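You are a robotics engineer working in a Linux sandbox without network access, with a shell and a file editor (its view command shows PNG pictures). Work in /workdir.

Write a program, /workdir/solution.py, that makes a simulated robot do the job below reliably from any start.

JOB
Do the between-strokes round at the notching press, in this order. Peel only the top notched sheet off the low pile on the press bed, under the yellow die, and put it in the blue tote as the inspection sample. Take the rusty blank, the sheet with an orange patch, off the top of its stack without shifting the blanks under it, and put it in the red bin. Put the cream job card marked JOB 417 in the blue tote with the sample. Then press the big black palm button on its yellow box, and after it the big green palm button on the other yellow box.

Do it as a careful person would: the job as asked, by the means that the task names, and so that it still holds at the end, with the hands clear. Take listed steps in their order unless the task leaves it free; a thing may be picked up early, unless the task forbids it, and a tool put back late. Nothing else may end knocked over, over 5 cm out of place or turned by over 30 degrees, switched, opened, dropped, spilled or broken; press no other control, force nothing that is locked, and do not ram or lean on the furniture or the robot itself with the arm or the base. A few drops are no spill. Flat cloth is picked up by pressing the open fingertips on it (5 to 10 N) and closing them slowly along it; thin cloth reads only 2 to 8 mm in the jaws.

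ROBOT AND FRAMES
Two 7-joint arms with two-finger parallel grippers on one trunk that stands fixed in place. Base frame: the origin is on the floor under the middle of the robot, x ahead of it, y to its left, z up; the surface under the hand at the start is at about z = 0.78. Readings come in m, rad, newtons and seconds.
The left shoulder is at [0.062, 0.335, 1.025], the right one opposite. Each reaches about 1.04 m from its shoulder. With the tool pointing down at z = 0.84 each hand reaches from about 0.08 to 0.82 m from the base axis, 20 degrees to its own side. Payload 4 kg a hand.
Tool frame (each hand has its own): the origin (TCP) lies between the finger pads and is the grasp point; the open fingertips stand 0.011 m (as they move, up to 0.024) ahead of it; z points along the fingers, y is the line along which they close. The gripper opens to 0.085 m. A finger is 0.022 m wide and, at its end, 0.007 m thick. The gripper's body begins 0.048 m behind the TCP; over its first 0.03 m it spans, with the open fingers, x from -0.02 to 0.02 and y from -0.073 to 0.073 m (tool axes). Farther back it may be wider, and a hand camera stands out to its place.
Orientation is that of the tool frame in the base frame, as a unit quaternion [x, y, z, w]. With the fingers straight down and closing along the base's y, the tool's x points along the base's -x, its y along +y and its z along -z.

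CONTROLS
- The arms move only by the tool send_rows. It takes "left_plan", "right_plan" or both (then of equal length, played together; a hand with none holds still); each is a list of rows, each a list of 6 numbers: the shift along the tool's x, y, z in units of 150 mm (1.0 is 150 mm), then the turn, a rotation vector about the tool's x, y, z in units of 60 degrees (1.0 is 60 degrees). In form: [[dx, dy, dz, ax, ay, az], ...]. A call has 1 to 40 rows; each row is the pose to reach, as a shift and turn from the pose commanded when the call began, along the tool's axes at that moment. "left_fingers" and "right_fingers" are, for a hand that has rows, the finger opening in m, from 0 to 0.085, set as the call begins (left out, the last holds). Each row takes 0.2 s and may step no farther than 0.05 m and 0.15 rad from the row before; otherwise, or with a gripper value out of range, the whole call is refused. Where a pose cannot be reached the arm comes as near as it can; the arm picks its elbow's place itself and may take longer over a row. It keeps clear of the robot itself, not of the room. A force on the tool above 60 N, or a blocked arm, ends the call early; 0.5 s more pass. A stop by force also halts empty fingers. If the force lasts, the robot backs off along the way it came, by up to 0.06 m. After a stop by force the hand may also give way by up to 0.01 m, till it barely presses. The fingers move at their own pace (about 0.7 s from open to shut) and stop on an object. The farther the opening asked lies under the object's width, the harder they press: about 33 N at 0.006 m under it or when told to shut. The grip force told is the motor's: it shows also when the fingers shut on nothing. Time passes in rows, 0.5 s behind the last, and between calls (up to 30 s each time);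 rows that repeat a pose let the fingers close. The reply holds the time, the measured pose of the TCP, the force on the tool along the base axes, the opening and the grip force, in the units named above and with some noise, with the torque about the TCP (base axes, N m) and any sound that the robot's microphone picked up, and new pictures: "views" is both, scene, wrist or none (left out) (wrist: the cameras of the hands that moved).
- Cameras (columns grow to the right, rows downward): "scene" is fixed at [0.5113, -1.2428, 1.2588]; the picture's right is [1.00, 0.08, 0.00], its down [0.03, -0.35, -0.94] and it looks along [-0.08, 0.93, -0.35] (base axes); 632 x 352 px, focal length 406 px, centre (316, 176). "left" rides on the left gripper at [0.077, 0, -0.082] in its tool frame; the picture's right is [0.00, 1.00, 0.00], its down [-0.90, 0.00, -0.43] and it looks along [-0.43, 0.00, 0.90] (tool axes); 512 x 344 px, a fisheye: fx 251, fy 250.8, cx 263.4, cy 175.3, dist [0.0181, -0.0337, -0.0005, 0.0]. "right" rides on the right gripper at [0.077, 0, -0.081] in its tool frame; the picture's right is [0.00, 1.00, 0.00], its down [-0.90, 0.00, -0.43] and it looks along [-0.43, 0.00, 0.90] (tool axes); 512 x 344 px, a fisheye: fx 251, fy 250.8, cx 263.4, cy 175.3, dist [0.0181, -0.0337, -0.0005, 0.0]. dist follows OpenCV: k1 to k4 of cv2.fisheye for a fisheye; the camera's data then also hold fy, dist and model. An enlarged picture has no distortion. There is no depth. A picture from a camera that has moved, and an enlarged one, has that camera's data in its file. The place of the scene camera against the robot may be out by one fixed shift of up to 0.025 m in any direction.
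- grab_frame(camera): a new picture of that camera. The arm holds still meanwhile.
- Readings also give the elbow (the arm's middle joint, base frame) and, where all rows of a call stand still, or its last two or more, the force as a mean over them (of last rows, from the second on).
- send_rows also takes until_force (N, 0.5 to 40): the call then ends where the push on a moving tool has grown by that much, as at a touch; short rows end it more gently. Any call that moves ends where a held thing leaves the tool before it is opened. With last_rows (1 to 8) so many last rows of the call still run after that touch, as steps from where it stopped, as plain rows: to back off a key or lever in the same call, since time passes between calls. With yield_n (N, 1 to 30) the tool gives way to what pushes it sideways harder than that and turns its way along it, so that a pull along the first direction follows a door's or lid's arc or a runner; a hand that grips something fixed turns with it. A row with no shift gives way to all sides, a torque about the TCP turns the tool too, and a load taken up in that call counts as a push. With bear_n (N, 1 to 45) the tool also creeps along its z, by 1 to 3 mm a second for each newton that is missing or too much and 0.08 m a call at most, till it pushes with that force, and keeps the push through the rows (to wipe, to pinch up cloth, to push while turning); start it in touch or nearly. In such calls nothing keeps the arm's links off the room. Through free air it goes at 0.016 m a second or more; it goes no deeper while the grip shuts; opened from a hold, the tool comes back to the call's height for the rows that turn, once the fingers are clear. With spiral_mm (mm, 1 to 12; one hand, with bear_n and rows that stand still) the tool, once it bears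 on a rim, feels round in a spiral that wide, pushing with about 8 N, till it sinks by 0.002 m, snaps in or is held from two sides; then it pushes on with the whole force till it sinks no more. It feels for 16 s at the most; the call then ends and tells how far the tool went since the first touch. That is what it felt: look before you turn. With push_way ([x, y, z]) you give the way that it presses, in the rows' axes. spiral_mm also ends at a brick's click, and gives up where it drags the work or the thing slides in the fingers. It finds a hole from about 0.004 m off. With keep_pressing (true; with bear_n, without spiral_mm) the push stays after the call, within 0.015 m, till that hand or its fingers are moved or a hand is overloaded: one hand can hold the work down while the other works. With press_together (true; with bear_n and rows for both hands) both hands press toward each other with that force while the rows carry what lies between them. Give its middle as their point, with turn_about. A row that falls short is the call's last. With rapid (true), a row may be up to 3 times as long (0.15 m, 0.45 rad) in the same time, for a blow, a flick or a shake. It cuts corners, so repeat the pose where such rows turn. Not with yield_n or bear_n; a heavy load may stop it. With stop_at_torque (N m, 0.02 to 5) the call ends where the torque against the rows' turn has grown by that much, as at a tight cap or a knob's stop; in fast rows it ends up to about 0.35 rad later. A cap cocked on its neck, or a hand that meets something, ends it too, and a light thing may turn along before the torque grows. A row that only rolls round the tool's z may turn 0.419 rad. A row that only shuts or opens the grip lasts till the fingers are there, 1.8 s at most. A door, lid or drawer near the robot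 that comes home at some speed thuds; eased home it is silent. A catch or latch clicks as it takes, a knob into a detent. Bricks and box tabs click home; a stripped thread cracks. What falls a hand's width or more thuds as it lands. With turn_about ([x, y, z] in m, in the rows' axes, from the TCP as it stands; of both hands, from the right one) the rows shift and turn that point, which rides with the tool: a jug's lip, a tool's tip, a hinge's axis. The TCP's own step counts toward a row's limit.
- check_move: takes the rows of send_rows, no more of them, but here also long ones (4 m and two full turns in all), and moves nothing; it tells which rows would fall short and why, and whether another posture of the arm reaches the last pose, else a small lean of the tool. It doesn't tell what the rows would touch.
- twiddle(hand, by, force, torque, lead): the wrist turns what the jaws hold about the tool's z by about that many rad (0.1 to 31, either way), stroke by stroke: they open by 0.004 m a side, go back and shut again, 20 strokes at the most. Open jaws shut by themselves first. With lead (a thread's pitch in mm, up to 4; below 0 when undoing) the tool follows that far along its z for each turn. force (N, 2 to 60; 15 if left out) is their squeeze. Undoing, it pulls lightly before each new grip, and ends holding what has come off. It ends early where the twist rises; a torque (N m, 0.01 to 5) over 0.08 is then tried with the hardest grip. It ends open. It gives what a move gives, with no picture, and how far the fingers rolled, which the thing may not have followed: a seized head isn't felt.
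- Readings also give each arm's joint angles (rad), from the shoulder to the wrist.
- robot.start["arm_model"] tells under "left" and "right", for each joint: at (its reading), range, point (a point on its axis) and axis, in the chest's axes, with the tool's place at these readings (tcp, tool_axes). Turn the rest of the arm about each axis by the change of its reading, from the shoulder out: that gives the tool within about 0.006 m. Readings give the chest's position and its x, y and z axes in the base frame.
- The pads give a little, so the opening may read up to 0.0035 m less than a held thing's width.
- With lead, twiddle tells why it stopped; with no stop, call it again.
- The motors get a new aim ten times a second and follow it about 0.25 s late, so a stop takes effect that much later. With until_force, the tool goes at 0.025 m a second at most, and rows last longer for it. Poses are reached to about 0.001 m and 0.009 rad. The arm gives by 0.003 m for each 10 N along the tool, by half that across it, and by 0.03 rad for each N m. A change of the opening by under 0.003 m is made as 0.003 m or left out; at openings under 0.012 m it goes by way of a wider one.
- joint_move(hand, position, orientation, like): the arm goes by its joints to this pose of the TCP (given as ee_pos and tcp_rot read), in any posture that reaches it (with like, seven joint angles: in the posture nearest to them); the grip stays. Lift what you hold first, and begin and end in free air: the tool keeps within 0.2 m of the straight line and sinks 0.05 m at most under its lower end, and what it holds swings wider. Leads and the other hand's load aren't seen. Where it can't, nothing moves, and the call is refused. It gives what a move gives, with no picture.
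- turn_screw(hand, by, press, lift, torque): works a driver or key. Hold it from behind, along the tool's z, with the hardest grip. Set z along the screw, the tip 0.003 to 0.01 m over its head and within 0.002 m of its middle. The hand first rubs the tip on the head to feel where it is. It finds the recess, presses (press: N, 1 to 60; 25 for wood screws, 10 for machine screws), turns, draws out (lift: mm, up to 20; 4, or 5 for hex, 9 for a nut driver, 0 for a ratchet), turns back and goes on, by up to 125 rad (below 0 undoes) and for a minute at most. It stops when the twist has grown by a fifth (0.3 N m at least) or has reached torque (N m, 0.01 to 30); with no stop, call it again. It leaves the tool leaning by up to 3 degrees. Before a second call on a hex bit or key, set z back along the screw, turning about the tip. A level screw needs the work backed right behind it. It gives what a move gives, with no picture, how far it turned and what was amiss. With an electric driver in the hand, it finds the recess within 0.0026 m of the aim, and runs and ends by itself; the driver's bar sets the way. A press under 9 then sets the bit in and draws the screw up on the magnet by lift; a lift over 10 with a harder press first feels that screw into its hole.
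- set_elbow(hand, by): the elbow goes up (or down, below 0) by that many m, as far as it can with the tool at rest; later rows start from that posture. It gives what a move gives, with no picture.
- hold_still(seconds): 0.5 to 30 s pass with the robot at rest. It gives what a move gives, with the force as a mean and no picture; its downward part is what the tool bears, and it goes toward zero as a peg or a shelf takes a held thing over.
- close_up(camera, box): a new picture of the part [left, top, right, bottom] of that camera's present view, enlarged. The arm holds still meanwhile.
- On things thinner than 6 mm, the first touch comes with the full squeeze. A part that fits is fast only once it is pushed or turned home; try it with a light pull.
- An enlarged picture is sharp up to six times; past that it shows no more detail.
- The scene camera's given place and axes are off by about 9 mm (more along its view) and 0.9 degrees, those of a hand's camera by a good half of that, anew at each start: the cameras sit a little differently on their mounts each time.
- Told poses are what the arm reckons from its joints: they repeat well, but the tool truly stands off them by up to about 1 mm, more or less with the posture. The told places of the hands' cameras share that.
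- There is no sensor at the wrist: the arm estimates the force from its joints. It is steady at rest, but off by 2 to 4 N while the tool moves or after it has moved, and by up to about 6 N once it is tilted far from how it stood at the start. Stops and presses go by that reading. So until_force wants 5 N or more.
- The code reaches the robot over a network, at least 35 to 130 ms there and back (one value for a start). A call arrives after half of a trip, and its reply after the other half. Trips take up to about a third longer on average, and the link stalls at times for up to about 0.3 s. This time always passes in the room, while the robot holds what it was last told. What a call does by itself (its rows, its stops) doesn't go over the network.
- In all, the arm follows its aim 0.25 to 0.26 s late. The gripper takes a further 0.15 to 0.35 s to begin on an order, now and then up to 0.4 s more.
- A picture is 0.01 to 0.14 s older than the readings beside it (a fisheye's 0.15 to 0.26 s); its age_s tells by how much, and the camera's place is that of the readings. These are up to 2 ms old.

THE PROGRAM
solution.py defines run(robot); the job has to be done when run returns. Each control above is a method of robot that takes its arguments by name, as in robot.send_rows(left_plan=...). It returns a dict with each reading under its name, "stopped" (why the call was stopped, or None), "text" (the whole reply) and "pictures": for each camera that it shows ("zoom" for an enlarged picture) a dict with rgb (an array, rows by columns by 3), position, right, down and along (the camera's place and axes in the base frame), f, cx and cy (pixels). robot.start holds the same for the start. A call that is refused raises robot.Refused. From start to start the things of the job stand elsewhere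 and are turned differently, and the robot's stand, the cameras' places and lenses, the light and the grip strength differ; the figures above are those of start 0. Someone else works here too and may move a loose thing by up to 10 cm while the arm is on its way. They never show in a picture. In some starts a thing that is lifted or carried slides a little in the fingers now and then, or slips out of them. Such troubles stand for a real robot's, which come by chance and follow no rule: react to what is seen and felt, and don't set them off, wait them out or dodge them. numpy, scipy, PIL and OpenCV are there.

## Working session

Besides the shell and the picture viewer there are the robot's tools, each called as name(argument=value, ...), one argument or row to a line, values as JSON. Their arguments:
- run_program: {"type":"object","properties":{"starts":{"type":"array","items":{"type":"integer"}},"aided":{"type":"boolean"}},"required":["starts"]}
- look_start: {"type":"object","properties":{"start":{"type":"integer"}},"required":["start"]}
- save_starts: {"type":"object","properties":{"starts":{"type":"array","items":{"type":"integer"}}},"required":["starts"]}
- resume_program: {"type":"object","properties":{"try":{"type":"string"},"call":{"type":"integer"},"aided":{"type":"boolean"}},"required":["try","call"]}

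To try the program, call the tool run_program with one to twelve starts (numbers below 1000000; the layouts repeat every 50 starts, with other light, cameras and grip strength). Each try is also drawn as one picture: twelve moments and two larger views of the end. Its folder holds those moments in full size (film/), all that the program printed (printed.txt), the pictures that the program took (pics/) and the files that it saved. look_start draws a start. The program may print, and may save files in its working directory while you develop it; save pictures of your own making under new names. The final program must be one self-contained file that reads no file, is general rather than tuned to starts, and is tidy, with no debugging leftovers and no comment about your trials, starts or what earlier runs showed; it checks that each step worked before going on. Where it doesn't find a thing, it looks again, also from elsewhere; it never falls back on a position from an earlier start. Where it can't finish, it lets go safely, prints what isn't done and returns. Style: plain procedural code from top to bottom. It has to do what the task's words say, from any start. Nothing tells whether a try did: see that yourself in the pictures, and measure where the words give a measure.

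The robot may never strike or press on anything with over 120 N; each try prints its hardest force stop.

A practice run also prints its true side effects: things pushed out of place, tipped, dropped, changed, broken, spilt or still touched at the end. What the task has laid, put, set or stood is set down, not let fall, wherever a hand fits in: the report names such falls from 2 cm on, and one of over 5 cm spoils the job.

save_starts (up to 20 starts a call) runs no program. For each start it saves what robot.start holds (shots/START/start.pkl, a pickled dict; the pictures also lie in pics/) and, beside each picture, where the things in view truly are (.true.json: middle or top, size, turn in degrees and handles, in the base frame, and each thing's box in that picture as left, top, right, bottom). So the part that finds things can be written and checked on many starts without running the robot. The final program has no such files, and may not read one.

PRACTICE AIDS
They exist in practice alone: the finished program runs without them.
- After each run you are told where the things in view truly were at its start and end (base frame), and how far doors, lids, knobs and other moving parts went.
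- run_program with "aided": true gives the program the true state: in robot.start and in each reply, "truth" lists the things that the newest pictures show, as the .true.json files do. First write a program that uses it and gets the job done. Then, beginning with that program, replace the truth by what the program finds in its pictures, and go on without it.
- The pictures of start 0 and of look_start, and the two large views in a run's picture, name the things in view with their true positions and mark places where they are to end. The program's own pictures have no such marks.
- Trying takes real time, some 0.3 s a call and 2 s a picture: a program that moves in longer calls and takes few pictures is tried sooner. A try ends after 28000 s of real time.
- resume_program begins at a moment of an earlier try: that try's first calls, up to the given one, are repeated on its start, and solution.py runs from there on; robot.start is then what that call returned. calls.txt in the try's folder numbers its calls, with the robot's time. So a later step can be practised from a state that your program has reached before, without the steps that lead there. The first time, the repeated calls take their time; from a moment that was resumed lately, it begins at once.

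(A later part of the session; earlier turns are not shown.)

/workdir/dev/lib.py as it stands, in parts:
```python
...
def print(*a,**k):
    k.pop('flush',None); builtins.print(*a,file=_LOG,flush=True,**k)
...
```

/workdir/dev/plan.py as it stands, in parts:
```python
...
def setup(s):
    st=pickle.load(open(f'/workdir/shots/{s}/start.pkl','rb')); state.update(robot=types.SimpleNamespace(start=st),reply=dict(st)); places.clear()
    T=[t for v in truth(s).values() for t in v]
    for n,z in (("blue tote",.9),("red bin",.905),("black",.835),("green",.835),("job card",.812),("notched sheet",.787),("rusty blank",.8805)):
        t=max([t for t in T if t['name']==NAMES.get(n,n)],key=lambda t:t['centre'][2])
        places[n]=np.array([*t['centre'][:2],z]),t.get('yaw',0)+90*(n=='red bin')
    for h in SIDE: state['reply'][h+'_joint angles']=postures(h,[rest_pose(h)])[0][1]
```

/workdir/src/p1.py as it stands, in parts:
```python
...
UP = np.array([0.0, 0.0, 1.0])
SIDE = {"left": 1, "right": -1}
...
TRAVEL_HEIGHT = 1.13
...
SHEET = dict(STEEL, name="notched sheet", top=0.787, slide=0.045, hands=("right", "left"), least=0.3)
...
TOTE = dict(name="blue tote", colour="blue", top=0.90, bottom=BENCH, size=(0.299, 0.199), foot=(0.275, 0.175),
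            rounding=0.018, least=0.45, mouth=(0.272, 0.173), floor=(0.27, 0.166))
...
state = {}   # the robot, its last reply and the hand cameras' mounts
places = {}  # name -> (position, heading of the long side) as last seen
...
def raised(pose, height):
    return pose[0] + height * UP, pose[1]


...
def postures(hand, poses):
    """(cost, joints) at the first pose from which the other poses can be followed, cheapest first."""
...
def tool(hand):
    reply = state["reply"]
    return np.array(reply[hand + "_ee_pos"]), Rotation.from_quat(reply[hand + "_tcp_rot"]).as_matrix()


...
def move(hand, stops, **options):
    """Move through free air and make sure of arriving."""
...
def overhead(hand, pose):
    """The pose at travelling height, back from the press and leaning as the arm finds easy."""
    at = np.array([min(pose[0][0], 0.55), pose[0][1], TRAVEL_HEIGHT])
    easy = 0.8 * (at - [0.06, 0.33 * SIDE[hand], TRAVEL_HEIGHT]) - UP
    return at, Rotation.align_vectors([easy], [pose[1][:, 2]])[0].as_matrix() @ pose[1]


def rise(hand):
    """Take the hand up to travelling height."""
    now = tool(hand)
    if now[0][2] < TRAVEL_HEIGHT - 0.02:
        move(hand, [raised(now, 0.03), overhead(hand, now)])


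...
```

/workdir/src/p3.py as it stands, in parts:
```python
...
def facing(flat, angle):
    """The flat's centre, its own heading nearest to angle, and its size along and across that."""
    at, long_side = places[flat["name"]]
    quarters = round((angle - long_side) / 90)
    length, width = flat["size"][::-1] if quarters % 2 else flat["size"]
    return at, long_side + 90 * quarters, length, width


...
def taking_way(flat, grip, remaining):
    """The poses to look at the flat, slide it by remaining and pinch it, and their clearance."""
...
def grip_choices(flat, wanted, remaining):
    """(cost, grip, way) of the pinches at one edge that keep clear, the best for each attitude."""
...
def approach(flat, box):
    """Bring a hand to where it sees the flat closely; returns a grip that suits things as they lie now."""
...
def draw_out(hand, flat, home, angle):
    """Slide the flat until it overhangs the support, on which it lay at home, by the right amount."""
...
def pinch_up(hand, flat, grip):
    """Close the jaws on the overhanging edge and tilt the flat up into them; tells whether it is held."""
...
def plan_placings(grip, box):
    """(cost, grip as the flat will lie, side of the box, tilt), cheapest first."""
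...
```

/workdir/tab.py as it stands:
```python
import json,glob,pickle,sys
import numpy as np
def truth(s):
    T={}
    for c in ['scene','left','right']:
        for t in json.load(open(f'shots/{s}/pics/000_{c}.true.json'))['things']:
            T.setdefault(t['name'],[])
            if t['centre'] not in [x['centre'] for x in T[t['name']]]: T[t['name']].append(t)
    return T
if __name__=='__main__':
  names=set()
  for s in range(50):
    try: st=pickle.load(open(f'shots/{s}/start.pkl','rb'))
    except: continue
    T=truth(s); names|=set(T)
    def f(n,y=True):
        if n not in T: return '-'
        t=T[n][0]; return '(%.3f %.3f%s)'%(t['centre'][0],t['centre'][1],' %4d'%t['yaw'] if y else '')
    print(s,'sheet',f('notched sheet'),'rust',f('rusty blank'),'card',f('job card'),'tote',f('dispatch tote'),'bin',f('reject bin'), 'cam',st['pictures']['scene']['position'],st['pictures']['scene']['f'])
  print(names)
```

```bash
cd /workdir; cat src/p3.py
```

```text
# ---------------------------------------------------------------- taking a flat thing

def facing(flat, angle):
    """The flat's centre, its own heading nearest to angle, and its size along and across that."""
    at, long_side = places[flat["name"]]
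    quarters = round((angle - long_side) / 90)
    length, width = flat["size"][::-1] if quarters % 2 else flat["size"]
    return at, long_side + 90 * quarters, length, width


def grip_pose(grip, far_edge, angle, tilt, pitch=None, spare=0.0):
    """Tool pose with the flat tilted up about its far edge and the pads sloping by pitch.

    The near edge rests on the lower pad and the upper fingertip on the flat's face,
    with the jaws spare wider than that.
    """
    pads = tilted(angle, tilt if pitch is None else pitch)
    skew = np.radians(grip["skew"])
    along, across = pads @ [np.cos(skew), np.sin(skew), 0], pads[:, 2] * grip["roll"]
    gape = 0.0 if pitch is None else grip["depth"] * np.tan(np.radians(pitch - tilt))
    near_edge = far_edge + tilted(angle, tilt) @ [-grip["length"], grip["offset"], 0]
    tip = near_edge + pads @ [grip["depth"] - 0.011 * abs(np.sin(skew)), 0.012 * np.sin(skew), (gape - spare) / 2]
    return tip - along * tip_ahead(gape), np.column_stack([np.cross(across, along), across, along])


def jaw_gape(grip):
    return grip["depth"] * np.tan(np.radians(grip["pitch"])) + 0.008


def view_pose(flat, at, angle):
    """Pose from which the hand's camera sees the whole flat, also once it is slid out."""
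    back = facing(flat, angle)[2] / 2 + flat["standoff"]
    return at - back * heading(angle) + 0.11 * UP, camera_up(angle, flat["lean"])


def slide_pose(flat, at, angle):
    """Pose that puts both fingertips on the flat, well over its support."""
    rotation = camera_up(angle, flat["lean"])
    return at + flat["spot"] * heading(angle) - rotation @ [-0.011, 0, tip_ahead(flat["spread"])], rotation


def pinch_way(grip, at, angle):
    """Poses from the side of the overhanging flat to the pinch."""
    pinch = grip_pose(grip, at + heading(angle) * grip["length"] / 2, angle, 0, grip["pitch"], 0.008)
    back = pinch[0] - (grip["depth"] + 0.01) * tilted(angle, grip["pitch"])[:, 0] + 0.005 * UP
    return [(back + 0.09 * UP, pinch[1]), (back, pinch[1]), raised(pinch, 0.005), pinch]


def taking_way(flat, grip, remaining):
    """The poses to look at the flat, slide it by remaining and pinch it, and their clearance."""
    at, angle, _, _ = facing(flat, grip["angle"])
    view, slide = view_pose(flat, at, angle), slide_pose(flat, at, angle)
    back = -remaining * heading(angle)
    pinch = [raised(view, 0.04)] + pinch_way(grip, at + back, angle)
    gap = min(clearance([view, slide, (slide[0] + back, slide[1])], flat["spread"]),
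              clearance(between(view, pinch, 0.03, 0.3), jaw_gape(grip)))
    return [view, slide] + pinch, gap


def grip_choices(flat, wanted, remaining):
    """(cost, grip, way) of the pinches at one edge that keep clear, the best for each attitude."""
    _, angle, length, width = facing(flat, wanted)
    choices = []
    for skew, roll in itertools.product((0, 20, 40, 60), (1, -1)):
        best = (np.inf,)
        for pitch, offset in itertools.product(flat["pitches"], (0, -0.1, 0.1, -0.2, 0.2, -0.3, 0.3)):
            cost = 0.004 * (pitch - flat["pitches"][0]) ** 3 + 0.05 * skew + 6 * abs(offset)
            if cost < best[0]:
                grip = dict(angle=angle, length=length, width=width, depth=flat["depth"],
                            pitch=pitch, roll=roll, skew=skew * roll, offset=offset * width)
                way, gap = taking_way(flat, grip, remaining)
                if cost + crowding(gap) < best[0]:
                    best = cost + crowding(gap), grip, way
        if np.isfinite(best[0]):
            choices.append(best)
    return choices


def plan_grip(flat, box, angles, remaining):
    """The easiest grip, if any, with its hand and way, with which the flat can also be set down in the box."""
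    choices = [choice for angle in angles for choice in grip_choices(flat, angle, remaining)]
    best = np.inf, None, None
    for (cost, grip, way), hand in itertools.product(sorted(choices, key=lambda choice: choice[0]), SIDE):
        way = [overhead(hand, way[0])] + way
        arm = postures(hand, way) if cost + 1.8 < best[0] and hand in flat["hands"] else []
        placings = plan_placings(dict(grip, hand=hand), box) if arm and cost + arm[0][0] + 1.2 < best[0] else []
        if placings and cost + arm[0][0] + placings[0][0] < best[0]:
            best = cost + arm[0][0] + placings[0][0], dict(grip, hand=hand), way
    note("GRIP", best[1], best[0])
    return best[1:]


def unmoved(name, before, distance):
    at, angle = places[name]
    return np.linalg.norm(at - before[0]) < distance and abs(angle - before[1]) < 8


def inspect(flat):
    """Measure the flat, and the boxes near it, from close by."""
    hand = flat["hands"][0]
    at, angle, _, _ = facing(flat, 0)
    view = raised(view_pose(flat, at, angle), 0.02)
    use_only(hand)
    travel(hand, [overhead(hand, view), view])
    locate([look(hand)], (TOTE, BIN))
    move(hand, [view])
    find_flat(hand, flat, angle, 0)


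def approach(flat, box):
    """Bring a hand to where it sees the flat closely; returns a grip that suits things as they lie now."""
    name = flat["name"]
    for _ in range(4):
        planned = places[name]
        grip, way = plan_grip(flat, box, flat["edges"], flat["slide"])
        if not grip:
            inspect(flat)
            continue
        hand = grip["hand"]
        use_only(hand)
        travel(hand, way)
        locate([look(hand)], [TOTE, BIN] + [CARD] * (flat is CARD))
        way, gap = taking_way(flat, grip, flat["slide"])
        if not unmoved(name, planned, 0.03) or gap < 0.001:
            continue
        move(hand, way[:1], fingers=flat["spread"])
        if not find_flat(hand, flat, grip["angle"], 0):
            search(name, flat, flat["hands"])
        elif taking_way(flat, grip, flat["slide"])[1] > 0.001:
            return grip
    raise RuntimeError(f"no way was found to take the {name}")


def slide_by(hand, flat, angle, distance):
    """Press the fingertips on the flat and draw it back by distance."""
    at, angle, _, _ = facing(flat, angle)
    pose = slide_pose(flat, at, angle)
    back = -heading(angle)
    move(hand, [(pose[0] + 0.03 * back + 0.04 * UP, pose[1]), raised(pose, 0.01)], settle=2)
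    touch(hand, pose, 0.005, 0.006)
    push = dict(bear_n=flat["press"], push_way=(pose[1].T @ -UP).tolist(), settle=2)
    send(hand, [(tool(hand)[0], pose[1])], **push)
    send(hand, [(tool(hand)[0] + (distance + 0.003 * np.sign(distance)) * back, pose[1])], step=0.004, **push)
    send(hand, [(tool(hand)[0] + 0.025 * UP, pose[1])], step=0.015, settle=0)


def draw_out(hand, flat, home, angle):
    """Slide the flat until it overhangs the support, on which it lay at home, by the right amount."""
    for _ in range(6):
        remaining = flat["slide"] + (places[flat["name"]][0] - home) @ heading(angle)
        if abs(remaining) < 0.003:
            return
        slide_by(hand, flat, angle, remaining)
        move(hand, [view_pose(flat, home, angle)])
        if not find_flat(hand, flat, angle, 0.7 * remaining):
            raise RuntimeError(f"the {flat['name']} was not seen after sliding it")
    raise RuntimeError(f"the {flat['name']} would not slide")


def pinch_up(hand, flat, grip):
    """Close the jaws on the overhanging edge and tilt the flat up into them; tells whether it is held."""
    at, angle, length, _ = facing(flat, grip["angle"])
    way = pinch_way(grip, at, angle)
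    move(hand, [raised(tool(hand), 0.04)] + way[:2], fingers=jaw_gape(grip))
    move(hand, way[2:3], step=0.01)
    # The upper fingertip holds the flat down, or the closing jaws would squirt it away.
    sink = touch(hand, way[3], 0.003, 0.007) - flat["preload"]
    pressed = raised(way[3], sink)
    send(hand, [pressed], settle=2)
    send(hand, [pressed], start=pressed, fingers=0, settle=2)
    far_edge, pitch = at + heading(angle) * length / 2, grip["pitch"]
    if flat is CARD:
        # Tilted slowly, the card would push its light block along.
        arc = [grip_pose(grip, far_edge + 0.02 * (UP - heading(angle)), angle, pitch)]
        call("send_rows", **{hand + "_plan": as_rows(pressed, arc * 3)}, rapid=True)
    else:
        arc = [grip_pose(grip, far_edge + 0.004 * share * heading(angle) + (1 - share) * sink * UP,
                         angle, pitch * share, pitch) for share in np.arange(1, 17) / 16]
        send(hand, arc, start=pressed)
    if holding(hand) and opening(hand) < flat["thickest"]:
        return True
    if holding(hand):
        send(hand, arc[len(arc) // 2:][::-1], step=0.01)
    send(hand, [tool(hand)], fingers=jaw_gape(grip), settle=3)
    send(hand, [(tool(hand)[0] + way[1][0] - way[3][0], way[1][1]), way[0]], step=0.015)
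    return False


def take(flat, box):
    """Get the flat, and only that, into a hand; returns the grip."""
    grip = approach(flat, box)
    hand = grip["hand"]
    home, angle, _, _ = facing(flat, grip["angle"])
    for _ in range(3):
        draw_out(hand, flat, home, angle)
        if pinch_up(hand, flat, grip):
            return grip
        view = view_pose(flat, home, angle)
        move(hand, [raised(view, 0.04), view], fingers=flat["spread"])
        # It may still overhang, or have slid back to where it lay.
        if not find_flat(hand, flat, angle, 0.01) or (home - places[flat["name"]][0]) @ heading(angle) < 0.022:
            remember(flat["name"], home, places[flat["name"]][1])
            if not find_flat(hand, flat, angle, 0):
                break
    raise RuntimeError(f"the {flat['name']} could not be pinched")


# ---------------------------------------------------------------- setting it down

def placing_way(grip, box, quarter, tilt):
    """Poses from above the box to the flat's far edge on its floor, and the way out."""
    at, long_side = places[box["name"]]
    angle = long_side + 90 * quarter
    reach = min(box["floor"][quarter % 2] / 2 - 0.007, grip["length"] / 2 + 0.05)
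    slack = (box["floor"][1 - quarter % 2] - grip["width"]) / 2 - 0.008
    aside = np.clip(grip["skew"] * 0.0008, -slack, slack)
    far_edge = at * [1, 1, 0] + (BENCH + 0.004) * UP + reach * heading(angle) + aside * heading(angle + 90)
    entry = far_edge - min(0.035, reach) * heading(angle)
    steep = max(tilt, 80)
    above, down = grip_pose(grip, entry, angle, steep), grip_pose(grip, far_edge, angle, tilt)
    out = down[0] - (grip["depth"] + 0.015) * tilted(angle, tilt)[:, 0], down[1]
    return [raised(above, 1.17 - above[0][2]), raised(above, box["top"] - BENCH + 0.025), raised(above, 0.05),
            raised(down, 0.035), down, out, raised(out, 0.1)]


def plan_placings(grip, box):
    """(cost, grip as the flat will lie, side of the box, tilt), cheapest first."""
    flipped = dict(grip, roll=-grip["roll"], skew=-grip["skew"], offset=-grip["offset"])
    options = []
    for quarter, (extra, held) in itertools.product(range(4), ((0, grip), (1, flipped))):
        along, across = box["floor"][::-1] if quarter % 2 else box["floor"]
        if grip["length"] > along - 0.01 or grip["width"] > across - 0.02:
            continue
        costs = {}
        for tilt in range(34, 83, 4):
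            way = placing_way(held, box, quarter, tilt)
            costs[tilt] = tilt / 40 + crowding(min(clearance(between(way[1], way[2:5], 0.02, 0.1), 0),
                                                   clearance(between(way[4], way[4:], 0.02, 0.1), 0.016)))
        for tilt in sorted(costs, key=costs.get)[:4:3]:
            arm = np.isfinite(costs[tilt]) and postures(grip["hand"], placing_way(held, box, quarter, tilt))
            if arm:
                options.append((costs[tilt] + extra + arm[0][0], held, quarter, tilt))
    return sorted(options, key=lambda option: option[0])


def hover(grip, box, options):
    """Bring the held flat over the box, wherever that stands now; returns the placing way."""
    hand, name = grip["hand"], box["name"]
    for _ in range(4):
        planned = places[name]
        if not options:
            raise RuntimeError(f"the {name} is out of reach")
        _, held, quarter, tilt = options[0]
        note("PUT", quarter, tilt, held["roll"] == grip["roll"], [round(float(o[0]), 2) for o in options])
        travel(hand, placing_way(held, box, quarter, tilt))
        if name not in locate([look(hand)], [box]):
            search(name, box, [hand])
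            travel(hand, placing_way(held, box, quarter, tilt))
        if unmoved(name, planned, 0.02):
            return placing_way(held, box, quarter, tilt)
        options = plan_placings(grip, box)
    raise RuntimeError(f"the {name} would not stay in its place")


def set_down(hand, way):
    """Stand the held flat on its far edge, leaning over, and let it go; it may have slid out a little."""
    move(hand, way[1:4], settle=0)
    lift = touch(hand, way[4], 0.033, 0.012)
    send(hand, [tool(hand)], fingers=0.016, settle=3)
    move(hand, [raised(pose, max(lift, 0)) for pose in way[5:]], step=0.015)
    move(hand, way[:1])


def carry(flat, grip, box, options):
    """Lift the held flat clear and set it down in the box, or stop where it is lost."""
    hand = grip["hand"]
    for _ in range(3):
        try:
            rise(hand, -heading(grip["angle"]) * (0.05 if flat is SHEET else 0))
            return set_down(hand, hover(grip, box, options))
        except RuntimeError as trouble:
            note("TROUBLE", trouble)
            if not holding(hand):
                return rise(hand)
    raise RuntimeError(f"the {flat['name']} could not be set down")


def transfer(flat, box):
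    """Take the flat, set it down in the box and see that it lies there."""
    grip, options = take(flat, box)
    hand = grip["hand"]
    carry(flat, grip, box, options)
    if not lies_in(look(hand), flat, box):
        for pitch in (70, 100):
            travel(hand, [(places[box["name"]][0] + 0.2 * UP, camera_up(0, pitch))])
            if lies_in(look(hand), flat, box):
                return
        raise RuntimeError(f"the {flat['name']} is not in the {box['name']}")


# ---------------------------------------------------------------- the palm buttons

def button_poses(colour):
    """Poses to look at the button and to touch it with the shut fingers, turned clear of the boxes."""
    top = places[colour][0] * [1, 1, 0] + (BUTTON_TOP + tip_ahead(0)) * UP
    angle = max((0, 30, -30, 60, -60, 90, -90), key=lambda angle: min(
        clearance([(top - 0.008 * UP, camera_up(angle, 90))], 0, target=colour), 0.02))
    return (top - 0.02 * heading(angle) + 0.12 * UP, camera_up(angle, 90)), (top, camera_up(angle, 90))


def push_home(hand, top):
    """Press down in small steps until the button has clicked and sinks no more; tells whether it clicked."""
    aim = raised(top, 0.006)
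    move(hand, [raised(top, 0.05), aim], fingers=0, settle=4)
    idle = state["reply"][hand + "_wrist_force"][2]
    clicked = False
    for depth in np.arange(0.002, 0.028, 0.003):
        height = tool(hand)[0][2]
        stopped = send(hand, [raised(top, -depth)], start=aim)
        aim = raised(top, -depth)
        clicked = clicked or "click" in state["reply"]["text"]
        force = state["reply"][hand + "_wrist_force"][2] - idle
        if stopped or force > 45 or clicked and force > 10 and height - tool(hand)[0][2] < 0.001:
            break
    send(hand, [raised(top, 0.03)], step=0.02, start=None if stopped else aim)
    return clicked


def press_button(colour):
    hand = "left" if places[colour][0][1] > 0 else "right"
    use_only(hand)
    for _ in range(3):
        view, top = button_poses(colour)
        travel(hand, [overhead(hand, view), view, top])
        move(hand, [view], fingers=0.085)
        if colour not in locate([look(hand)], (TOTE, BIN, BUTTON_BOX)):
            search(colour, BUTTON_BOX, [hand])
        elif push_home(hand, button_poses(colour)[1]):
            rise(hand)
            return
    raise RuntimeError(f"the {colour} palm button did not click")


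# ---------------------------------------------------------------- the round

def let_go():
    """Lay whatever a hand still holds on the bare bench, and take both hands up."""
    for hand in SIDE:
        rise(hand)
        if holding(hand) and "grip" in state:
            spot = dict(name=hand + " spot", top=BENCH + 0.04, floor=(0.22, 0.22))
            for _, held, quarter, tilt in plan_placings(state["grip"], spot)[:1]:
                way = placing_way(held, spot, quarter, tilt)
                travel(hand, way)
                set_down(hand, way)


def run(robot):
    state.clear()
    places.clear()
    state.update(robot=robot, reply=robot.start, mounts={hand: np.zeros(6) for hand in SIDE})
    steps = [("the notched sheet into the blue tote", transfer, SHEET, TOTE),
             ("the rusty blank into the red bin", transfer, BLANK, BIN),
             ("the job card into the blue tote", transfer, CARD, TOTE),
             ("pressing the black palm button", press_button, "black"),
             ("pressing the green palm button", press_button, "green")]
    try:
        survey()
        while steps:
            _, action, *things = steps[0]
            action(*things)
            del steps[0]
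        print("The round is done.")
    except (RuntimeError, robot.Refused) as trouble:
        note("FAILED", trouble)
        print(f"Stopped: {trouble}. Not done: {'; '.join(step[0] for step in steps)}.")
        try:
            let_go()
        except (RuntimeError, robot.Refused) as further:
            print(f"The hands could not be cleared: {further}.")
```

```bash
cd /workdir; cat src/p2a.py src/p2b.py src/shim.py
```

```text
# ---------------------------------------------------------------- cameras

def project(view, points):
    """Pixels of base-frame points in a hand camera's fisheye picture."""
    x, y, z = np.moveaxis((points - view["at"]) @ view["axes"], -1, 0)
    radius = np.hypot(x, y) + 1e-9
    angle = np.minimum(np.arctan2(radius, z), 1.4)
    scale = angle * np.polyval([*view["dist"][::-1], 1], angle ** 2) / radius
    return np.stack([view["cx"] + view["f"] * x * scale, view["cy"] + view["fy"] * y * scale], -1) - 0.5


def on_level(view, pixels, height):
    """Points where the rays through these pixels meet a level plane."""
    offset = (pixels + 0.5 - [view["cx"], view["cy"]]) / [view["f"], view["fy"]]
    angle = bent = np.linalg.norm(offset, axis=-1, keepdims=True) + 1e-9
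    for _ in range(8):
        angle = bent / np.polyval([*view["dist"][::-1], 1], angle ** 2)
    rays = np.concatenate([offset / bent * np.sin(angle), np.cos(angle)], -1) @ view["axes"].T
    return view["at"] + rays * (height - view["at"][2]) / np.minimum(rays[..., 2:], -0.05)


def sample(view, image, points):
    """Values of an image at a two-dimensional array of base-frame points."""
    return cv2.remap(image, project(view, points).astype(np.float32), None, cv2.INTER_LINEAR)


def remounted(view, mount):
    """The view with its camera shifted and turned on its mount."""
    at, axes = view["told"]
    return dict(view, at=at + axes @ mount[:3], axes=axes @ Rotation.from_rotvec(mount[3:]).as_matrix())


def white_balanced(rgb):
    """The picture without its colour cast, judged by its grayish pixels."""
    grayish = rgb[(np.ptp(rgb, axis=2) < 0.3 * rgb.max(axis=2)) & (rgb.min(axis=2) > 30) & (rgb.max(axis=2) < 245)]
    cast = np.median(grayish / grayish.mean(axis=1, keepdims=True), axis=0) if len(grayish) else 1
    return np.minimum(rgb / cast, 255)


def as_view(hand, picture):
    """A picture with its camera's place, and a mask of what the lens and the fingers leave clear."""
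    told = np.array(picture["position"]), np.column_stack([picture[axis] for axis in ("right", "down", "along")])
    view = remounted(dict(picture, told=told), state["mounts"][hand])
    view["raw"] = np.asarray(picture["rgb"], np.float32)
    view["rgb"] = white_balanced(view["raw"])
    clear = np.zeros(view["rgb"].shape[:2], np.uint8)
    cv2.circle(clear, (round(view["cx"]), round(view["cy"])), round(0.98 * view["f"]), 1, -1)
    at, rotation = tool(hand)
    for *ball, radius in hand_balls(opening(hand))[11:]:
        centre = at + rotation @ ball
        size = view["f"] * (radius + 0.005) / np.linalg.norm(centre - view["at"])
        cv2.circle(clear, project(view, centre).round().astype(int), round(size), 0, -1)
    view["clear"] = cv2.erode(clear, np.ones((5, 5)), borderValue=0).astype(np.float32)
    return view


def look(hand):
    call("hold_still", seconds=0.5)
    return as_view(hand, call("grab_frame", camera=hand)["pictures"][hand])


def level_grid(centre, angle, size, step):
    """Points of a level rectangle; rows run along the heading, columns to its left."""
    along, across = [np.arange(-side / 2, side / 2, step) for side in size]
    return centre + along[:, None, None] * heading(angle) + across[None, :, None] * heading(angle + 90)


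def summit(before, peak, after):
    """Where a parabola through three neighbouring values peaks, in steps from the middle one."""
    return np.clip(0.5 * (before - after) / min(before - 2 * peak + after, -1e-9), -1, 1)


# ---------------------------------------------------------------- calibrating the hand cameras

def bench_grid(hand):
    return level_grid(np.array([0.42, 0.35 * SIDE[hand], BENCH]), 0, (0.6, 1.1), 0.0015)


def bench_pattern(view, grid):
    """The mottling of the bare bench at these points, and where it can be seen."""
    rgb = sample(view, view["rgb"], grid)
    gray = np.log(rgb.mean(axis=2) + 8)
    bare = (rgb.max(axis=2) < 170) & (np.ptp(rgb, axis=2) < 0.25 * rgb.max(axis=2) + 10)
    bare &= (sample(view, view["clear"], grid) > 0.99) & (np.linalg.norm(grid - view["at"], axis=2) < 0.62)
    bare = cv2.erode(bare.astype(np.float32), np.ones((9, 9)))
    smooth = cv2.GaussianBlur(gray * bare, (0, 0), 6) / (cv2.GaussianBlur(bare, (0, 0), 6) + 1e-6)
    return np.clip(cv2.GaussianBlur(gray, (0, 0), 1) - smooth, -0.1, 0.1) * bare, bare


def bare_spot(hand, views):
    """The middle of the widest stretch of bare bench on this hand's side."""
    grid = bench_grid(hand)
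    bare = cv2.GaussianBlur(np.max([bench_pattern(view, grid)[1] for view in views], axis=0)
                            * (np.abs(grid[..., 0] - 0.43) < 0.16), (0, 0), 50)
    handy = (np.abs(grid[..., 0] - 0.43) < 0.03) & (np.abs(grid[..., 1] * SIDE[hand] - 0.42) < 0.28)
    return grid.reshape(-1, 3)[np.argmax(bare * handy)]


def bench_matches(views, grid):
    """For each pair of views, the pairs of pixels at which both show the same spot of the bench."""
    half, reach = 16, 12
    edge, matches = half + reach, []
    patterns = [(view, *bench_pattern(view, grid)) for view in views]
    for (one, first, first_bare), (other, second, second_bare) in itertools.combinations(patterns, 2):
        shared = cv2.blur(first_bare * second_bare, (2 * half, 2 * half)) > 0.75
        spots = []
        for i, j in np.argwhere(shared[edge:-edge:16, edge:-edge:16]) * 16 + edge:
            score = cv2.matchTemplate(second[i - edge:i + edge + 1, j - edge:j + edge + 1],
                                      first[i - half:i + half + 1, j - half:j + half + 1], cv2.TM_CCOEFF_NORMED)
            a, b = np.unravel_index(score.argmax(), score.shape)
            if score[a, b] > 0.55 and 0 < min(a, b) and max(a, b) < 2 * reach:
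                shift = [a - reach + summit(*score[a - 1:a + 2, b]), b - reach + summit(*score[a, b - 1:b + 2]), 0]
                spots.append([grid[i, j], grid[i, j] + 0.0015 * np.array(shift)])
        spots = np.reshape(spots, (-1, 2, 3))
        matches.append((one, project(one, spots[:, 0]), other, project(other, spots[:, 1])))
    return matches


def calibrate(hand, views):
    """Find the camera's true seat on its mount: the one with which its views of the bench agree."""
    mount = state["mounts"][hand]
    for tolerances in ((0.004, 0.001), (0.0007,)):
        matches = bench_matches([remounted(view, mount) for view in views], bench_grid(hand))

        def gaps(trial):
            apart = [on_level(remounted(one, trial), first, BENCH) - on_level(remounted(other, trial), second, BENCH)
                     for one, first, other, second in matches]
            return np.r_[np.concatenate(apart)[:, :2].ravel(), trial * [0.1, 0.1, 0.1, 0.05, 0.05, 0.05]]

        for tolerance in tolerances:
            fit = least_squares(gaps, mount, loss="cauchy", f_scale=tolerance, x_scale=0.005, ftol=1e-5)
            mount = fit.x
    state["mounts"][hand] = mount
    agreeing = np.sum(np.hypot(*fit.fun[:-6].reshape(-1, 2).T) < 0.001)
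    note("MOUNT", hand, 1000 * mount[:3], np.degrees(mount[3:]), agreeing, len(fit.fun) // 2)
    return agreeing


# ---------------------------------------------------------------- recognising things

def coloured(rgb, colour):
    red, green, blue = np.moveaxis(rgb, -1, 0)
    if colour == "blue":
        return blue > np.maximum(1.17 * red, 1.1 * green) + 6
    if colour == "red":
        return (red > 1.45 * green + 8) & (green < 1.35 * blue + 8)
    if colour == "yellow":
        return (np.minimum(red, green) > 1.17 * blue + 8) & (red > 0.9 * green) & (red < 1.35 * green + 5)
    if colour == "green":
        return green > np.maximum(1.1 * red, blue) + 5
    if colour == "orange":
        return (red > np.maximum(green, blue) + 14) & (blue > 0.5 * red) & (red > 110)
    neutral = np.ptp(rgb, axis=-1) < 0.22 * rgb.max(axis=-1) + 8
    if colour == "black":
        return neutral & (green < red + 10) & (green < 200)
    return neutral & (green > {"white": 150, "pale": 90}[colour])


def patches(view, colour):
    """Outlines, in pixels, of the picture's patches of one colour."""
    mask = (coloured(cv2.GaussianBlur(view["rgb"], (0, 0), 0.7), colour) * view["clear"]).astype(np.uint8)
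    return [line[:, 0] for line in cv2.findContours(mask, cv2.RETR_EXTERNAL, cv2.CHAIN_APPROX_NONE)[0]
            if cv2.contourArea(line) > 40]


def extents(view, block, pose):
    """How far the block's colour reaches, at least and at most, in each direction on the level of its top."""
    corners = np.array([[1, 1], [1, -1], [-1, -1], [-1, 1]]) / 2
    axes = turned(UP, pose[2])[:2, :2].T
    top, foot = [pose[:2] + corners * np.subtract(block[part], 2 * block["rounding"]) @ axes for part in ("size", "foot")]
    eye = view["at"]
    foot = eye[:2] + (foot - eye[:2]) * (eye[2] - block["top"]) / (eye[2] - block["bottom"])
    whole = np.vstack([top, foot])
    return [(points @ DIRECTIONS).max(axis=0) + block["rounding"]
            for points in (whole if block is BUTTON_BOX else top, whole)]


def fit_block(view, block, pose, points, true_edge, own):
    """(quality, centre of the top, heading) of the block whose silhouette fits the outline points.

    Silhouettes are compared by how far they reach in each direction. Directions in which the
    outline is cut off by the fingers or the picture's border do not count, shaded sides only half.
    """
    for margin in (0.02, 0.008, 0):
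        if not own.any():
            return 0, None, None
        reach = points[own] @ DIRECTIONS
        seen, counts = reach.max(axis=0), true_edge[own][reach.argmax(axis=0)]
        fit = least_squares(lambda trial: (np.clip(seen, *extents(view, block, trial)) - seen) * counts, pose,
                            loss="cauchy", f_scale=0.003, x_scale=[0.01, 0.01, 5], max_nfev=20)
        pose = fit.x
        top, whole = extents(view, block, pose)
        own = (points @ DIRECTIONS - whole).max(axis=1) < margin
    merit = np.where(whole - top < 0.005, 2, 1.5) * np.exp(-(fit.fun / 0.005) ** 2) - 1
    return np.mean(counts * merit), np.r_[pose[:2], block["top"]], pose[2]


def blocks_in(view, block):
    """The best fit of the block to each patch of its colour that is about its size and on the bench."""
    lines = patches(view, block["colour"])
    pixels = np.concatenate(lines + [np.zeros((0, 2), int)])
    patch = np.repeat(np.arange(len(lines)), [len(line) for line in lines])
    points = on_level(view, pixels, block["top"])[:, :2]
    true_edge = cv2.erode(view["clear"], np.ones((5, 5)))[pixels[:, 1], pixels[:, 0]] > 0
    fits = []
    for i in range(len(lines)):
        centre, sides, angle = cv2.minAreaRect(points[patch == i].astype(np.float32))
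        if 0.15 < centre[0] < 0.75 and abs(centre[1]) < 1 and 0.3 < np.prod(sides) / np.prod(block["size"]) < 3:
            fits.append(max((fit_block(view, block, np.array([*centre, angle + turn]), points, true_edge, patch == i)
                             for turn in (0, 45, 90, 135)), key=lambda fit: fit[0]))
    return [fit for fit in fits if fit[0] > 0]


def edge_contrasts(view, centre, angle, size, reach):
    """Contrast along the near, far, right and left edge of a bright rectangle, for each shift in mm."""
    grid = level_grid(centre, angle, np.add(size, 2 * reach), 0.001)
    gray = cv2.GaussianBlur(sample(view, view["rgb"].mean(axis=2), grid), (0, 0), 1)
    along, across = np.gradient(gray) * (sample(view, view["clear"], grid) > 0.99)
    (n, m), span = np.round(np.multiply(size, 1000)).astype(int), round(2000 * reach) - 1
    edges = [(along, (m - 16, 1), 0, m // 2), (-along, (m - 16, 1), n, m // 2),
             (across, (1, n - 16), n // 2, 0), (-across, (1, n - 16), n // 2, m)]
    return np.array([cv2.blur(np.sign(slope) * np.sqrt(np.abs(slope)), window)[i:i + span, j:j + span]
                     for slope, window, i, j in edges])


def fit_edges(view, centre, angle, size, weights, reach, turns):
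    """(contrast of each edge, centre, heading) of the bright rectangle that fits best near a place."""
    best = (-np.inf,)
    for turn in turns:
        contrasts = edge_contrasts(view, centre, angle + turn, size, reach)
        score = np.tensordot(weights, contrasts, 1)
        i, j = np.add(np.unravel_index(score[1:-1, 1:-1].argmax(), score[1:-1, 1:-1].shape), 1)
        if score[i, j] > best[0]:
            shift = 0.001 * np.array([i + summit(*score[i - 1:i + 2, j]), j + summit(*score[i, j - 1:j + 2])]) - reach
            best = score[i, j], contrasts[:, i, j], centre + turned(UP, angle + turn)[:, :2] @ shift, angle + turn
    return best[1:]


def dome_colour(view, at):
    """The colour of the palm button on the yellow box at this place, if it is green or black."""
    rgb = sample(view, view["rgb"], level_grid(at * [1, 1, 0] + 0.853 * UP, 0, (0.02, 0.02), 0.002))
    return next((colour for colour in ("green", "black") if coloured(rgb, colour).mean() > 0.7), None)


def blanks_in(view):
    """(quality, centre, heading) of each steel sheet at the stack's height that has an orange patch."""
    fits = []
    for line in patches(view, "orange"):
        patch = on_level(view, line, BLANK["top"])
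        ring = patch.mean(axis=0) + 0.045 * heading(np.arange(0, 360, 10)).T
        if (0.02 < np.ptp(patch, axis=0).max() < 0.08 and np.linalg.norm(ring[0] - view["at"]) < 0.7
                and coloured(sample(view, view["rgb"], ring[None]), "pale").mean() > 0.85):
            contrasts, at, angle = fit_edges(view, patch.mean(axis=0), 0, BLANK["size"][::-1], (1, 1, 1, 1),
                                             0.03, range(-90, 90, 3))
            fits.append((contrasts.mean() / 6, at, angle + 90))
    return fits


def piles_in(view):
    """(quality, centre, heading) of the top sheet on the press bed, which lies beyond the two buttons."""
    if not {"black", "green"} <= set(places):
        return []
    bed = (places["black"][0] + places["green"][0]) / 2 * [1, 1, 0] + [0.28, 0, SHEET["top"]]
    if np.linalg.norm(bed - view["at"]) > 0.8:
        return []
    contrasts, at, angle = fit_edges(view, bed, 0, SHEET["size"][::-1], (1, 1, 1, 1), 0.06, range(-30, 31, 2))
    # The lower sheets fan out towards the robot; only the far edge is surely the top sheet's.
    _, at, angle = fit_edges(view, at + 0.01 * heading(angle), angle, SHEET["size"][::-1], (0, 1, 0.5, 0.5),
                             0.016, range(-10, 11))
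    return [(contrasts.mean() / 4, at, angle + 90)]


def remember(name, at, angle):
    """Note a thing's place, with its heading on the same half turn as before."""
    before = places.get(name, (at, angle))[1]
    places[name] = at, before + (angle - before + 90) % 180 - 90


def locate(views, things):
    """Note the places of those of the things that the views show well; returns their names."""
    found = set()
    for thing in things:
        best = {}
        for view in views:
            fits = piles_in(view) if thing is SHEET else blanks_in(view) if thing is BLANK else blocks_in(view, thing)
            for quality, at, angle in fits:
                name = dome_colour(view, at) if thing is BUTTON_BOX else thing["name"]
                if name and quality > best.get(name, (thing["least"],))[0]:
                    best[name] = quality, at, angle
        for name, (quality, at, angle) in best.items():
            note("QUALITY", name, quality)
            remember(name, at, angle)
        found |= set(best)
    return found


def find_flat(hand, flat, angle, drawn):
    """Measure the flat closely: by its near edge where that stands out over the support, else by its far edge."""
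    at, angle, length, width = facing(flat, angle)
    ends = (1, 0) if drawn or flat is CARD else (0, 1)
    view = look(hand)
    contrasts, at, found = fit_edges(view, at - drawn * heading(angle), angle, (length, width), (*ends, 0.5, 0.5),
                                     0.035, range(-12, 13))
    locate([view], (TOTE, BIN))
    note("EDGES", contrasts)
    if np.dot(ends, contrasts[:2]) < 2.2 or contrasts[2:].max() < 1.2:
        return False
    remember(flat["name"], at, places[flat["name"]][1] + found - angle)
    return True


def lies_in(view, flat, box):
    """Whether the view shows the flat in the box; the card is told from the sheet by its tint and print."""
    at, angle = places[box["name"]]
    grid = level_grid(at * [1, 1, 0] + (BENCH + 0.005) * UP, angle, box["floor"], 0.002)
    pale = coloured(cv2.GaussianBlur(sample(view, view["rgb"], grid), (0, 0), 1.5), "pale")
    pale = cv2.erode((pale & (sample(view, view["clear"], grid) > 0.99)).astype(np.uint8), np.ones((5, 5))) > 0
    if flat is CARD and pale.any():
        raw = sample(view, view["raw"], grid)
        tint = cv2.GaussianBlur(raw[..., 0] - raw[..., 2], (0, 0), 1.5)
        ink = cv2.morphologyEx(raw.mean(axis=2), cv2.MORPH_BLACKHAT, np.ones((7, 7))) * pale
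        pale &= (tint > np.percentile(tint[pale], 30) + 9) | (cv2.dilate(ink, np.ones((5, 5))) > 30)
    note("IN BOX", pale.sum() * 0.002 ** 2 / np.prod(flat["size"]))
    return pale.sum() * 0.002 ** 2 > 0.18 * np.prod(flat["size"])


# ---------------------------------------------------------------- looking around

def look_from(hand, outlook):
    x, y, z, angle, pitch = outlook
    travel(hand, [(np.array([x, y * SIDE[hand], z]), camera_up(angle * SIDE[hand], pitch))])
    return look(hand)


def search(name, thing, hands):
    """Look from one place after another, first near where it last was, until the thing is found."""
    tries = list(itertools.product(hands, OUTLOOKS))
    if name in places:
        x, y, _ = places[name][0]
        nearby = [(hand, (np.clip(x - 0.06, 0.28, 0.55), y * SIDE[hand], 1.17, 0, 72)) for hand in hands]
        tries = [(hand, outlook) for hand, outlook in nearby if outlook[1] > -0.2][:1] + tries
    for hand, outlook in tries:
        use_only(hand)
        if name in locate([look_from(hand, outlook)], [thing]):
            return
    raise RuntimeError(f"the {name} {'palm button ' * (thing is BUTTON_BOX)}was not found")


def survey():
    """Calibrate both hand cameras over a bare spot of the bench, and find everything."""
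    views = {hand: [as_view(hand, state["robot"].start["pictures"][hand])] for hand in SIDE}
    for hand in SIDE:
        send(hand, [tool(hand)], fingers=0.016)
        views[hand] += [look_from(hand, outlook) for outlook in OUTLOOKS[:2]]
        spot = bare_spot(hand, views[hand])
        places[hand + " spot"] = spot, 90
        poses = [(spot + height * UP, camera_up(angle, 90))
                 for height, angle in ((0.35, 80), (0.17, 80), (0.17, 0), (0.17, -80), (0.35, -80))]
        travel(hand, poses)
        for pose in poses:
            move(hand, [pose])
            views[hand].append(look(hand))
        travel(hand, [rest_pose(hand)])
        if calibrate(hand, views[hand]) < 40:
            print(f"The {hand} camera could be calibrated only roughly.")
    views = [remounted(view, state["mounts"][hand]) for hand in SIDE for view in views[hand]]
    for name, thing in (("black", BUTTON_BOX), ("green", BUTTON_BOX),
                        *((thing["name"], thing) for thing in (TOTE, BIN, CARD, BLANK, SHEET))):
        if name not in places and name not in locate(views, [thing]):
            search(name, thing, SIDE)




import builtins as _b, json as _json, sys as _sys
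np.set_printoptions(precision=4, suppress=True, linewidth=200)
_LOG = open("log.txt", "w")
def note(*a): _b.print(*a, file=_LOG, flush=True)
_call = call
_N = [0]; _TRUTH = {}; _LAST = {}; _SEEN = {}
def call(control, **a):
    f = _sys._getframe(1); chain = []
    while f and f.f_code.co_name != "run": chain.append(f.f_code.co_name); f = f.f_back
    try: r = _call(control, **a)
    except Exception as e:
        note("   REFUSED", control, str(e)[:200]); raise
    _N[0] += 1
    if control == "hold_still": return r
    h = a.get("hand") or a.get("camera") or ("left" if "left_plan" in a else "right")
    if h not in SIDE: h = "right"
    heard = [l for l in r["text"].split("\n") if l.startswith("heard")]
    note("%3d %5.1f %s %-10s" % (_N[0], r["clock"], h[0], control[:10]), "<".join(chain[:3]), np.array(r[h + "_ee_pos"]), "F", np.array(r[h + "_wrist_force"]), "w", r[h + "_width"], r[h + "_grip_force"],
         np.array(r[h + "_joint angles"]).round(1) if control == "joint_move" else "", (r["stopped"] or "").split(": ")[-1][:28], *heard)
    if "truth" in r and 0.0003 < r[h + "_width"] < 0.005:
        p, R = tool(h); ts = [t for t in r["truth"] if t["name"] in ("job card", "notched sheet", "rusty blank")]
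        if ts:
            t = min(ts, key=lambda t: np.linalg.norm(t["centre"] - p)); note("      HELD", t["name"], (R.T @ (t["centre"] - p)).round(3))
    if "truth" in r: _SEEN.update({(t["name"], round(t["centre"][2], 2) if 0 else 0): t for t in sorted(r["truth"], key=lambda t: t["centre"][2])})
    if "truth" in r and control in ("grab_frame", "close_up"):
        _TRUTH[_N[0]] = dict(who=chain[:4], truth=r["truth"]); _json.dump(_TRUTH, open("truth.json", "w"))
        for n in ("dispatch tote", "reject bin", "job card", "notched sheet", "rusty blank", "sanding block"):
            ts = [t for t in r["truth"] if t["name"] == n]
            if ts:
                t = max(ts, key=lambda t: t["centre"][2])
                if n in _LAST and np.linalg.norm(np.subtract(t["centre"], _LAST[n])) > 0.003: note("      TRUE", n, t["centre"], t["yaw"], "tilt", t["tilt"])
                _LAST[n] = t["centre"]
    return r

_remember = remember
def remember(name, at, angle):
    _remember(name, at, angle)
    t = _SEEN.get(({"blue tote": "dispatch tote", "red bin": "reject bin", "black": "black palm button", "green": "green palm button"}.get(name, name), 0))
    if t: note("      ERR", name, (1000 * (at - t["centre"])[:2]).round(1), round((angle - t.get("yaw", angle) + 45) % 90 - 45, 1))
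```

```bash
cd /workdir; cat dev/plan.py; cat /tmp/p.py; cat dev/pe.sh dev/lg.sh dev/held.sh; ls runs | tail -20
```

```text
import sys,pickle,types,time
sys.path.insert(0,'/workdir')
from tab import truth
exec(''.join(open('/workdir/src/'+f).read() for f in ['p1.py','p2a.py','p2b.py','p3.py']))
np.set_printoptions(precision=3,suppress=True,linewidth=200)
note=lambda *a:None
NAMES={"blue tote":"dispatch tote","red bin":"reject bin","black":"black palm button","green":"green palm button"}
def setup(s):
    st=pickle.load(open(f'/workdir/shots/{s}/start.pkl','rb')); state.update(robot=types.SimpleNamespace(start=st),reply=dict(st)); places.clear()
    T=[t for v in truth(s).values() for t in v]
    for n,z in (("blue tote",.9),("red bin",.905),("black",.835),("green",.835),("job card",.812),("notched sheet",.787),("rusty blank",.8805)):
        t=max([t for t in T if t['name']==NAMES.get(n,n)],key=lambda t:t['centre'][2])
        places[n]=np.array([*t['centre'][:2],z]),t.get('yaw',0)+90*(n=='red bin')
    for h in SIDE: state['reply'][h+'_joint angles']=postures(h,[rest_pose(h)])[0][1]
exec(open('/workdir/dev/plan.py').read())
for s in range(int(sys.argv[1]),50,2):
    setup(s); out=[]
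    for flat,box in ((SHEET,TOTE),(BLANK,BIN),(CARD,TOTE)):
        t0=time.time(); g,way=plan_grip(flat,box,flat['edges'],flat['slide'])
        if not g: out.append('NONE'); continue
        t1=time.time(); o=plan_placings(g,box)[0]
        out.append('%s a%-3d p%d r%2d s%3d o%3.0f g%2.0f q%d t%d%s (%.0f,%.1f)'%(g['hand'][0],g['angle'],g['pitch'],g['roll'],g['skew'],1000*g['offset'],1000*taking_way(flat,g,flat['slide'])[1],o[2],o[3],' F'[o[1]['roll']!=g['roll']],t1-t0,time.time()-t1))
    print('%2d'%s,' | '.join(out),flush=True)
#!/bin/bash
# perception lines of a run
grep -E "^(MOUNT|QUALITY|EDGES|IN BOX|GRIP|PUT|FAILED|TROUBLE)|ERR|REFUSED|TRUE" /workdir/runs/$1/log.txt | sed 's/np.float64//g; s/\(\.[0-9][0-9][0-9]\)[0-9]*/\1/g; s/  */ /g; s/\[ /[/g' | awk '/^(QUALITY|EDGES)/{printf "%s", $0; next} {print}' | sed "s/QUALITY/Q/g; s/ERR [a-z ]*/ERR /; s/'//g" | cut -c1-170
#!/bin/bash
# usage: lg.sh run from to
sed -n "${2:-1},${3:-999}p" /workdir/runs/$1/log.txt | sed 's/send_rows  send</ /; s/grab_frame/PIC/; s/joint_move swing</J /; s/stopped in row.*force on.*/FORCE/; s/np.float64//g; s/  */ /g; s/\[ /[/g' | cut -c1-190
#!/bin/bash
# grip force and slide in the jaws along each carry
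for d in "$@"; do for r in /workdir/runs/$d*; do echo "== $(basename $r)"; awk '/ w 0\.[0-9]+ /{for(i=1;i<=NF;i++) if($i=="w"){w=$(i+1);g=$(i+2)}; t=$2; l=($0~/left the tool/)} /HELD/{n=$2; s=$0; sub(/.*\[/,"",s); sub(/\]/,"",s); split(s,a," "); if(n!=p){printf "%s%s:", (p?"\n":""), n; p=n; t0=t; lg=-9; lz=9}; if((g-lg)^2>4 || (a[3]-lz)^2>0.000006 || l){printf " %.0fs[%sN %d,%d%s]", t-t0,g,a[1]*1000,a[3]*1000,(l?" LEFT":""); lg=g; lz=a[3]}} END{print ""}' $r/log.txt; done; done
035_start102
035_start188
035_start191
035_start200
035_start201
035_start203
036_start188
037_start188
038_start191
039_start188
040_start188
040_start191
040_start204
040_start205
040_start206
040_start207
040_start209
040_start210
041_start188
042_start191
```

```bash
cd /workdir; python - <<'E'
import re
p=open('src/p3.py').read()
p=p.replace('''    """Get the flat, and only that, into a hand; returns the grip."""
    grip = approach(flat, box)
    hand = grip["hand"]
    home, angle, _, _ = facing(flat, grip["angle"])
    for _ in range(3):
        draw_out(hand, flat, home, angle)
        if pinch_up(hand, flat, grip):
            return grip
''','''    """Get the flat, and only that, into a hand; returns the grip and the ways to place it in the box."""
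    grip = state["grip"] = approach(flat, box)
    hand = grip["hand"]
    home, angle, _, _ = facing(flat, grip["angle"])
    for _ in range(3):
        draw_out(hand, flat, home, angle)
        options = plan_placings(grip, box)
        if pinch_up(hand, flat, grip):
            return grip, options
''')
open('src/p3.py','w').write(p)
p=open('src/p1.py').read()
p=p.replace('''def rise(hand):
    """Take the hand up to travelling height."""
    now = tool(hand)
    if now[0][2] < TRAVEL_HEIGHT - 0.02:
        move(hand, [raised(now, 0.03), overhead(hand, now)])
''','''def rise(hand, back=0):
    """Take the hand up to travelling height, at first also back by some shift."""
    now = tool(hand)
    if now[0][2] < TRAVEL_HEIGHT - 0.02:
        clear = now[0] + back + 0.05 * UP, now[1]
        move(hand, [raised(now, 0.02), clear, overhead(hand, clear)])
''')
open('src/p1.py','w').write(p)
E
cat > /tmp/q.py <<'E'
exec(open('/workdir/dev/plan.py').read())
setup(41)
for k,v in places.items(): print(k,v)
flat=SHEET
_, angle, length, width = facing(flat, 0)
for skew in (0,20,30,40,50,55,60,70):
  for roll in (1,-1):
    row=[]
    for pitch in (37,40,43,46,47,49):
        best=[]
        for offset in (0,-.1,.1,-.2,.2,-.3,.3):
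            grip = dict(angle=angle, length=length, width=width, depth=flat["depth"], pitch=pitch, roll=roll, skew=skew * roll, offset=offset * width)
            way,gap=taking_way(flat,grip,flat['slide'])
            best.append((round(gap*1000),offset))
        row.append(max(best))
    print(skew,roll,row)
for c,g,way in grip_choices(flat,0,flat['slide']):
    for hand in SIDE:
        w=[overhead(hand,way[0])]+way
        arm=postures(hand,w)
        print(round(c,2),g,hand,arm[0][0] if arm else None,[round(o[0],2) for o in plan_placings(dict(g,hand=hand),TOTE)])
E
python /tmp/q.py
```

```text
blue tote (array([ 0.461, -0.138,  0.9  ]), 180.0)
red bin (array([0.353, 0.472, 0.905]), 180.0)
black (array([0.535, 0.08 , 0.835]), 0)
green (array([ 0.535, -0.3  ,  0.835]), 0)
job card (array([0.3  , 0.054, 0.812]), -90.0)
notched sheet (array([ 0.819, -0.103,  0.787]), -77.0)
rusty blank (array([0.702, 0.334, 0.88 ]), -90.0)
0 1 [(-40, 0.2), (-42, 0.3), (-34, -0.3), (-25, -0.3), (-23, -0.3), (-18, -0.3)]
0 -1 [(-40, 0.2), (-42, 0.3), (-34, -0.3), (-25, -0.3), (-21, -0.3), (-14, -0.3)]
20 1 [(-25, -0.3), (-28, -0.3), (-27, -0.3), (-21, -0.3), (-19, -0.3), (-14, -0.3)]
20 -1 [(-42, 0.1), (-44, 0.1), (-40, 0), (-34, 0.1), (-31, -0.3), (-25, -0.3)]
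30 1 [(-25, -0.3), (-22, -0.3), (-20, -0.3), (-15, -0.3), (-12, -0.3), (-7, -0.3)]
30 -1 [(-42, 0.3), (-37, 0.3), (-33, 0.3), (-32, 0.3), (-31, 0.3), (-29, 0.3)]
40 1 [(-21, -0.3), (-15, -0.3), (-7, -0.3), (2, -0.3), (6, -0.3), (7, -0.3)]
40 -1 [(-30, 0.3), (-29, 0.3), (-28, 0.3), (-26, 0.3), (-25, 0.3), (-23, 0.2)]
50 1 [(-14, -0.3), (-8, -0.3), (-1, -0.3), (7, -0.3), (7, -0.2), (7, -0.2)]
50 -1 [(-31, 0.3), (-24, 0.2), (-22, 0.3), (-15, 0.3), (-13, 0.3), (-8, 0.3)]
55 1 [(-9, -0.3), (-4, -0.3), (3, -0.3), (7, -0.2), (7, -0.2), (7, -0.1)]
55 -1 [(-32, 0), (-28, 0.1), (-23, 0), (-16, 0.2), (-15, 0.2), (-11, 0.3)]
60 1 [(0, -0.3), (4, -0.3), (7, -0.3), (7, -0.1), (7, -0.1), (7, 0)]
60 -1 [(-34, -0.2), (-29, -0.2), (-25, 0.3), (-18, 0.3), (-16, 0.3), (-12, 0.3)]
70 1 [(5, -0.3), (7, -0.2), (7, -0.1), (7, 0), (7, 0), (7, 0.1)]
70 -1 [(-34, -0.1), (-28, -0.1), (-22, 0), (-16, 0), (-13, 0), (-9, 0)]
5.69 {'angle': 13.0, 'length': 0.12, 'width': 0.185, 'depth': 0.033, 'pitch': 40, 'roll': 1, 'skew': 60, 'offset': -0.0555} left None []
5.69 {'angle': 13.0, 'length': 0.12, 'width': 0.185, 'depth': 0.033, 'pitch': 40, 'roll': 1, 'skew': 60, 'offset': -0.0555} right 1.8708545919766122 []
```

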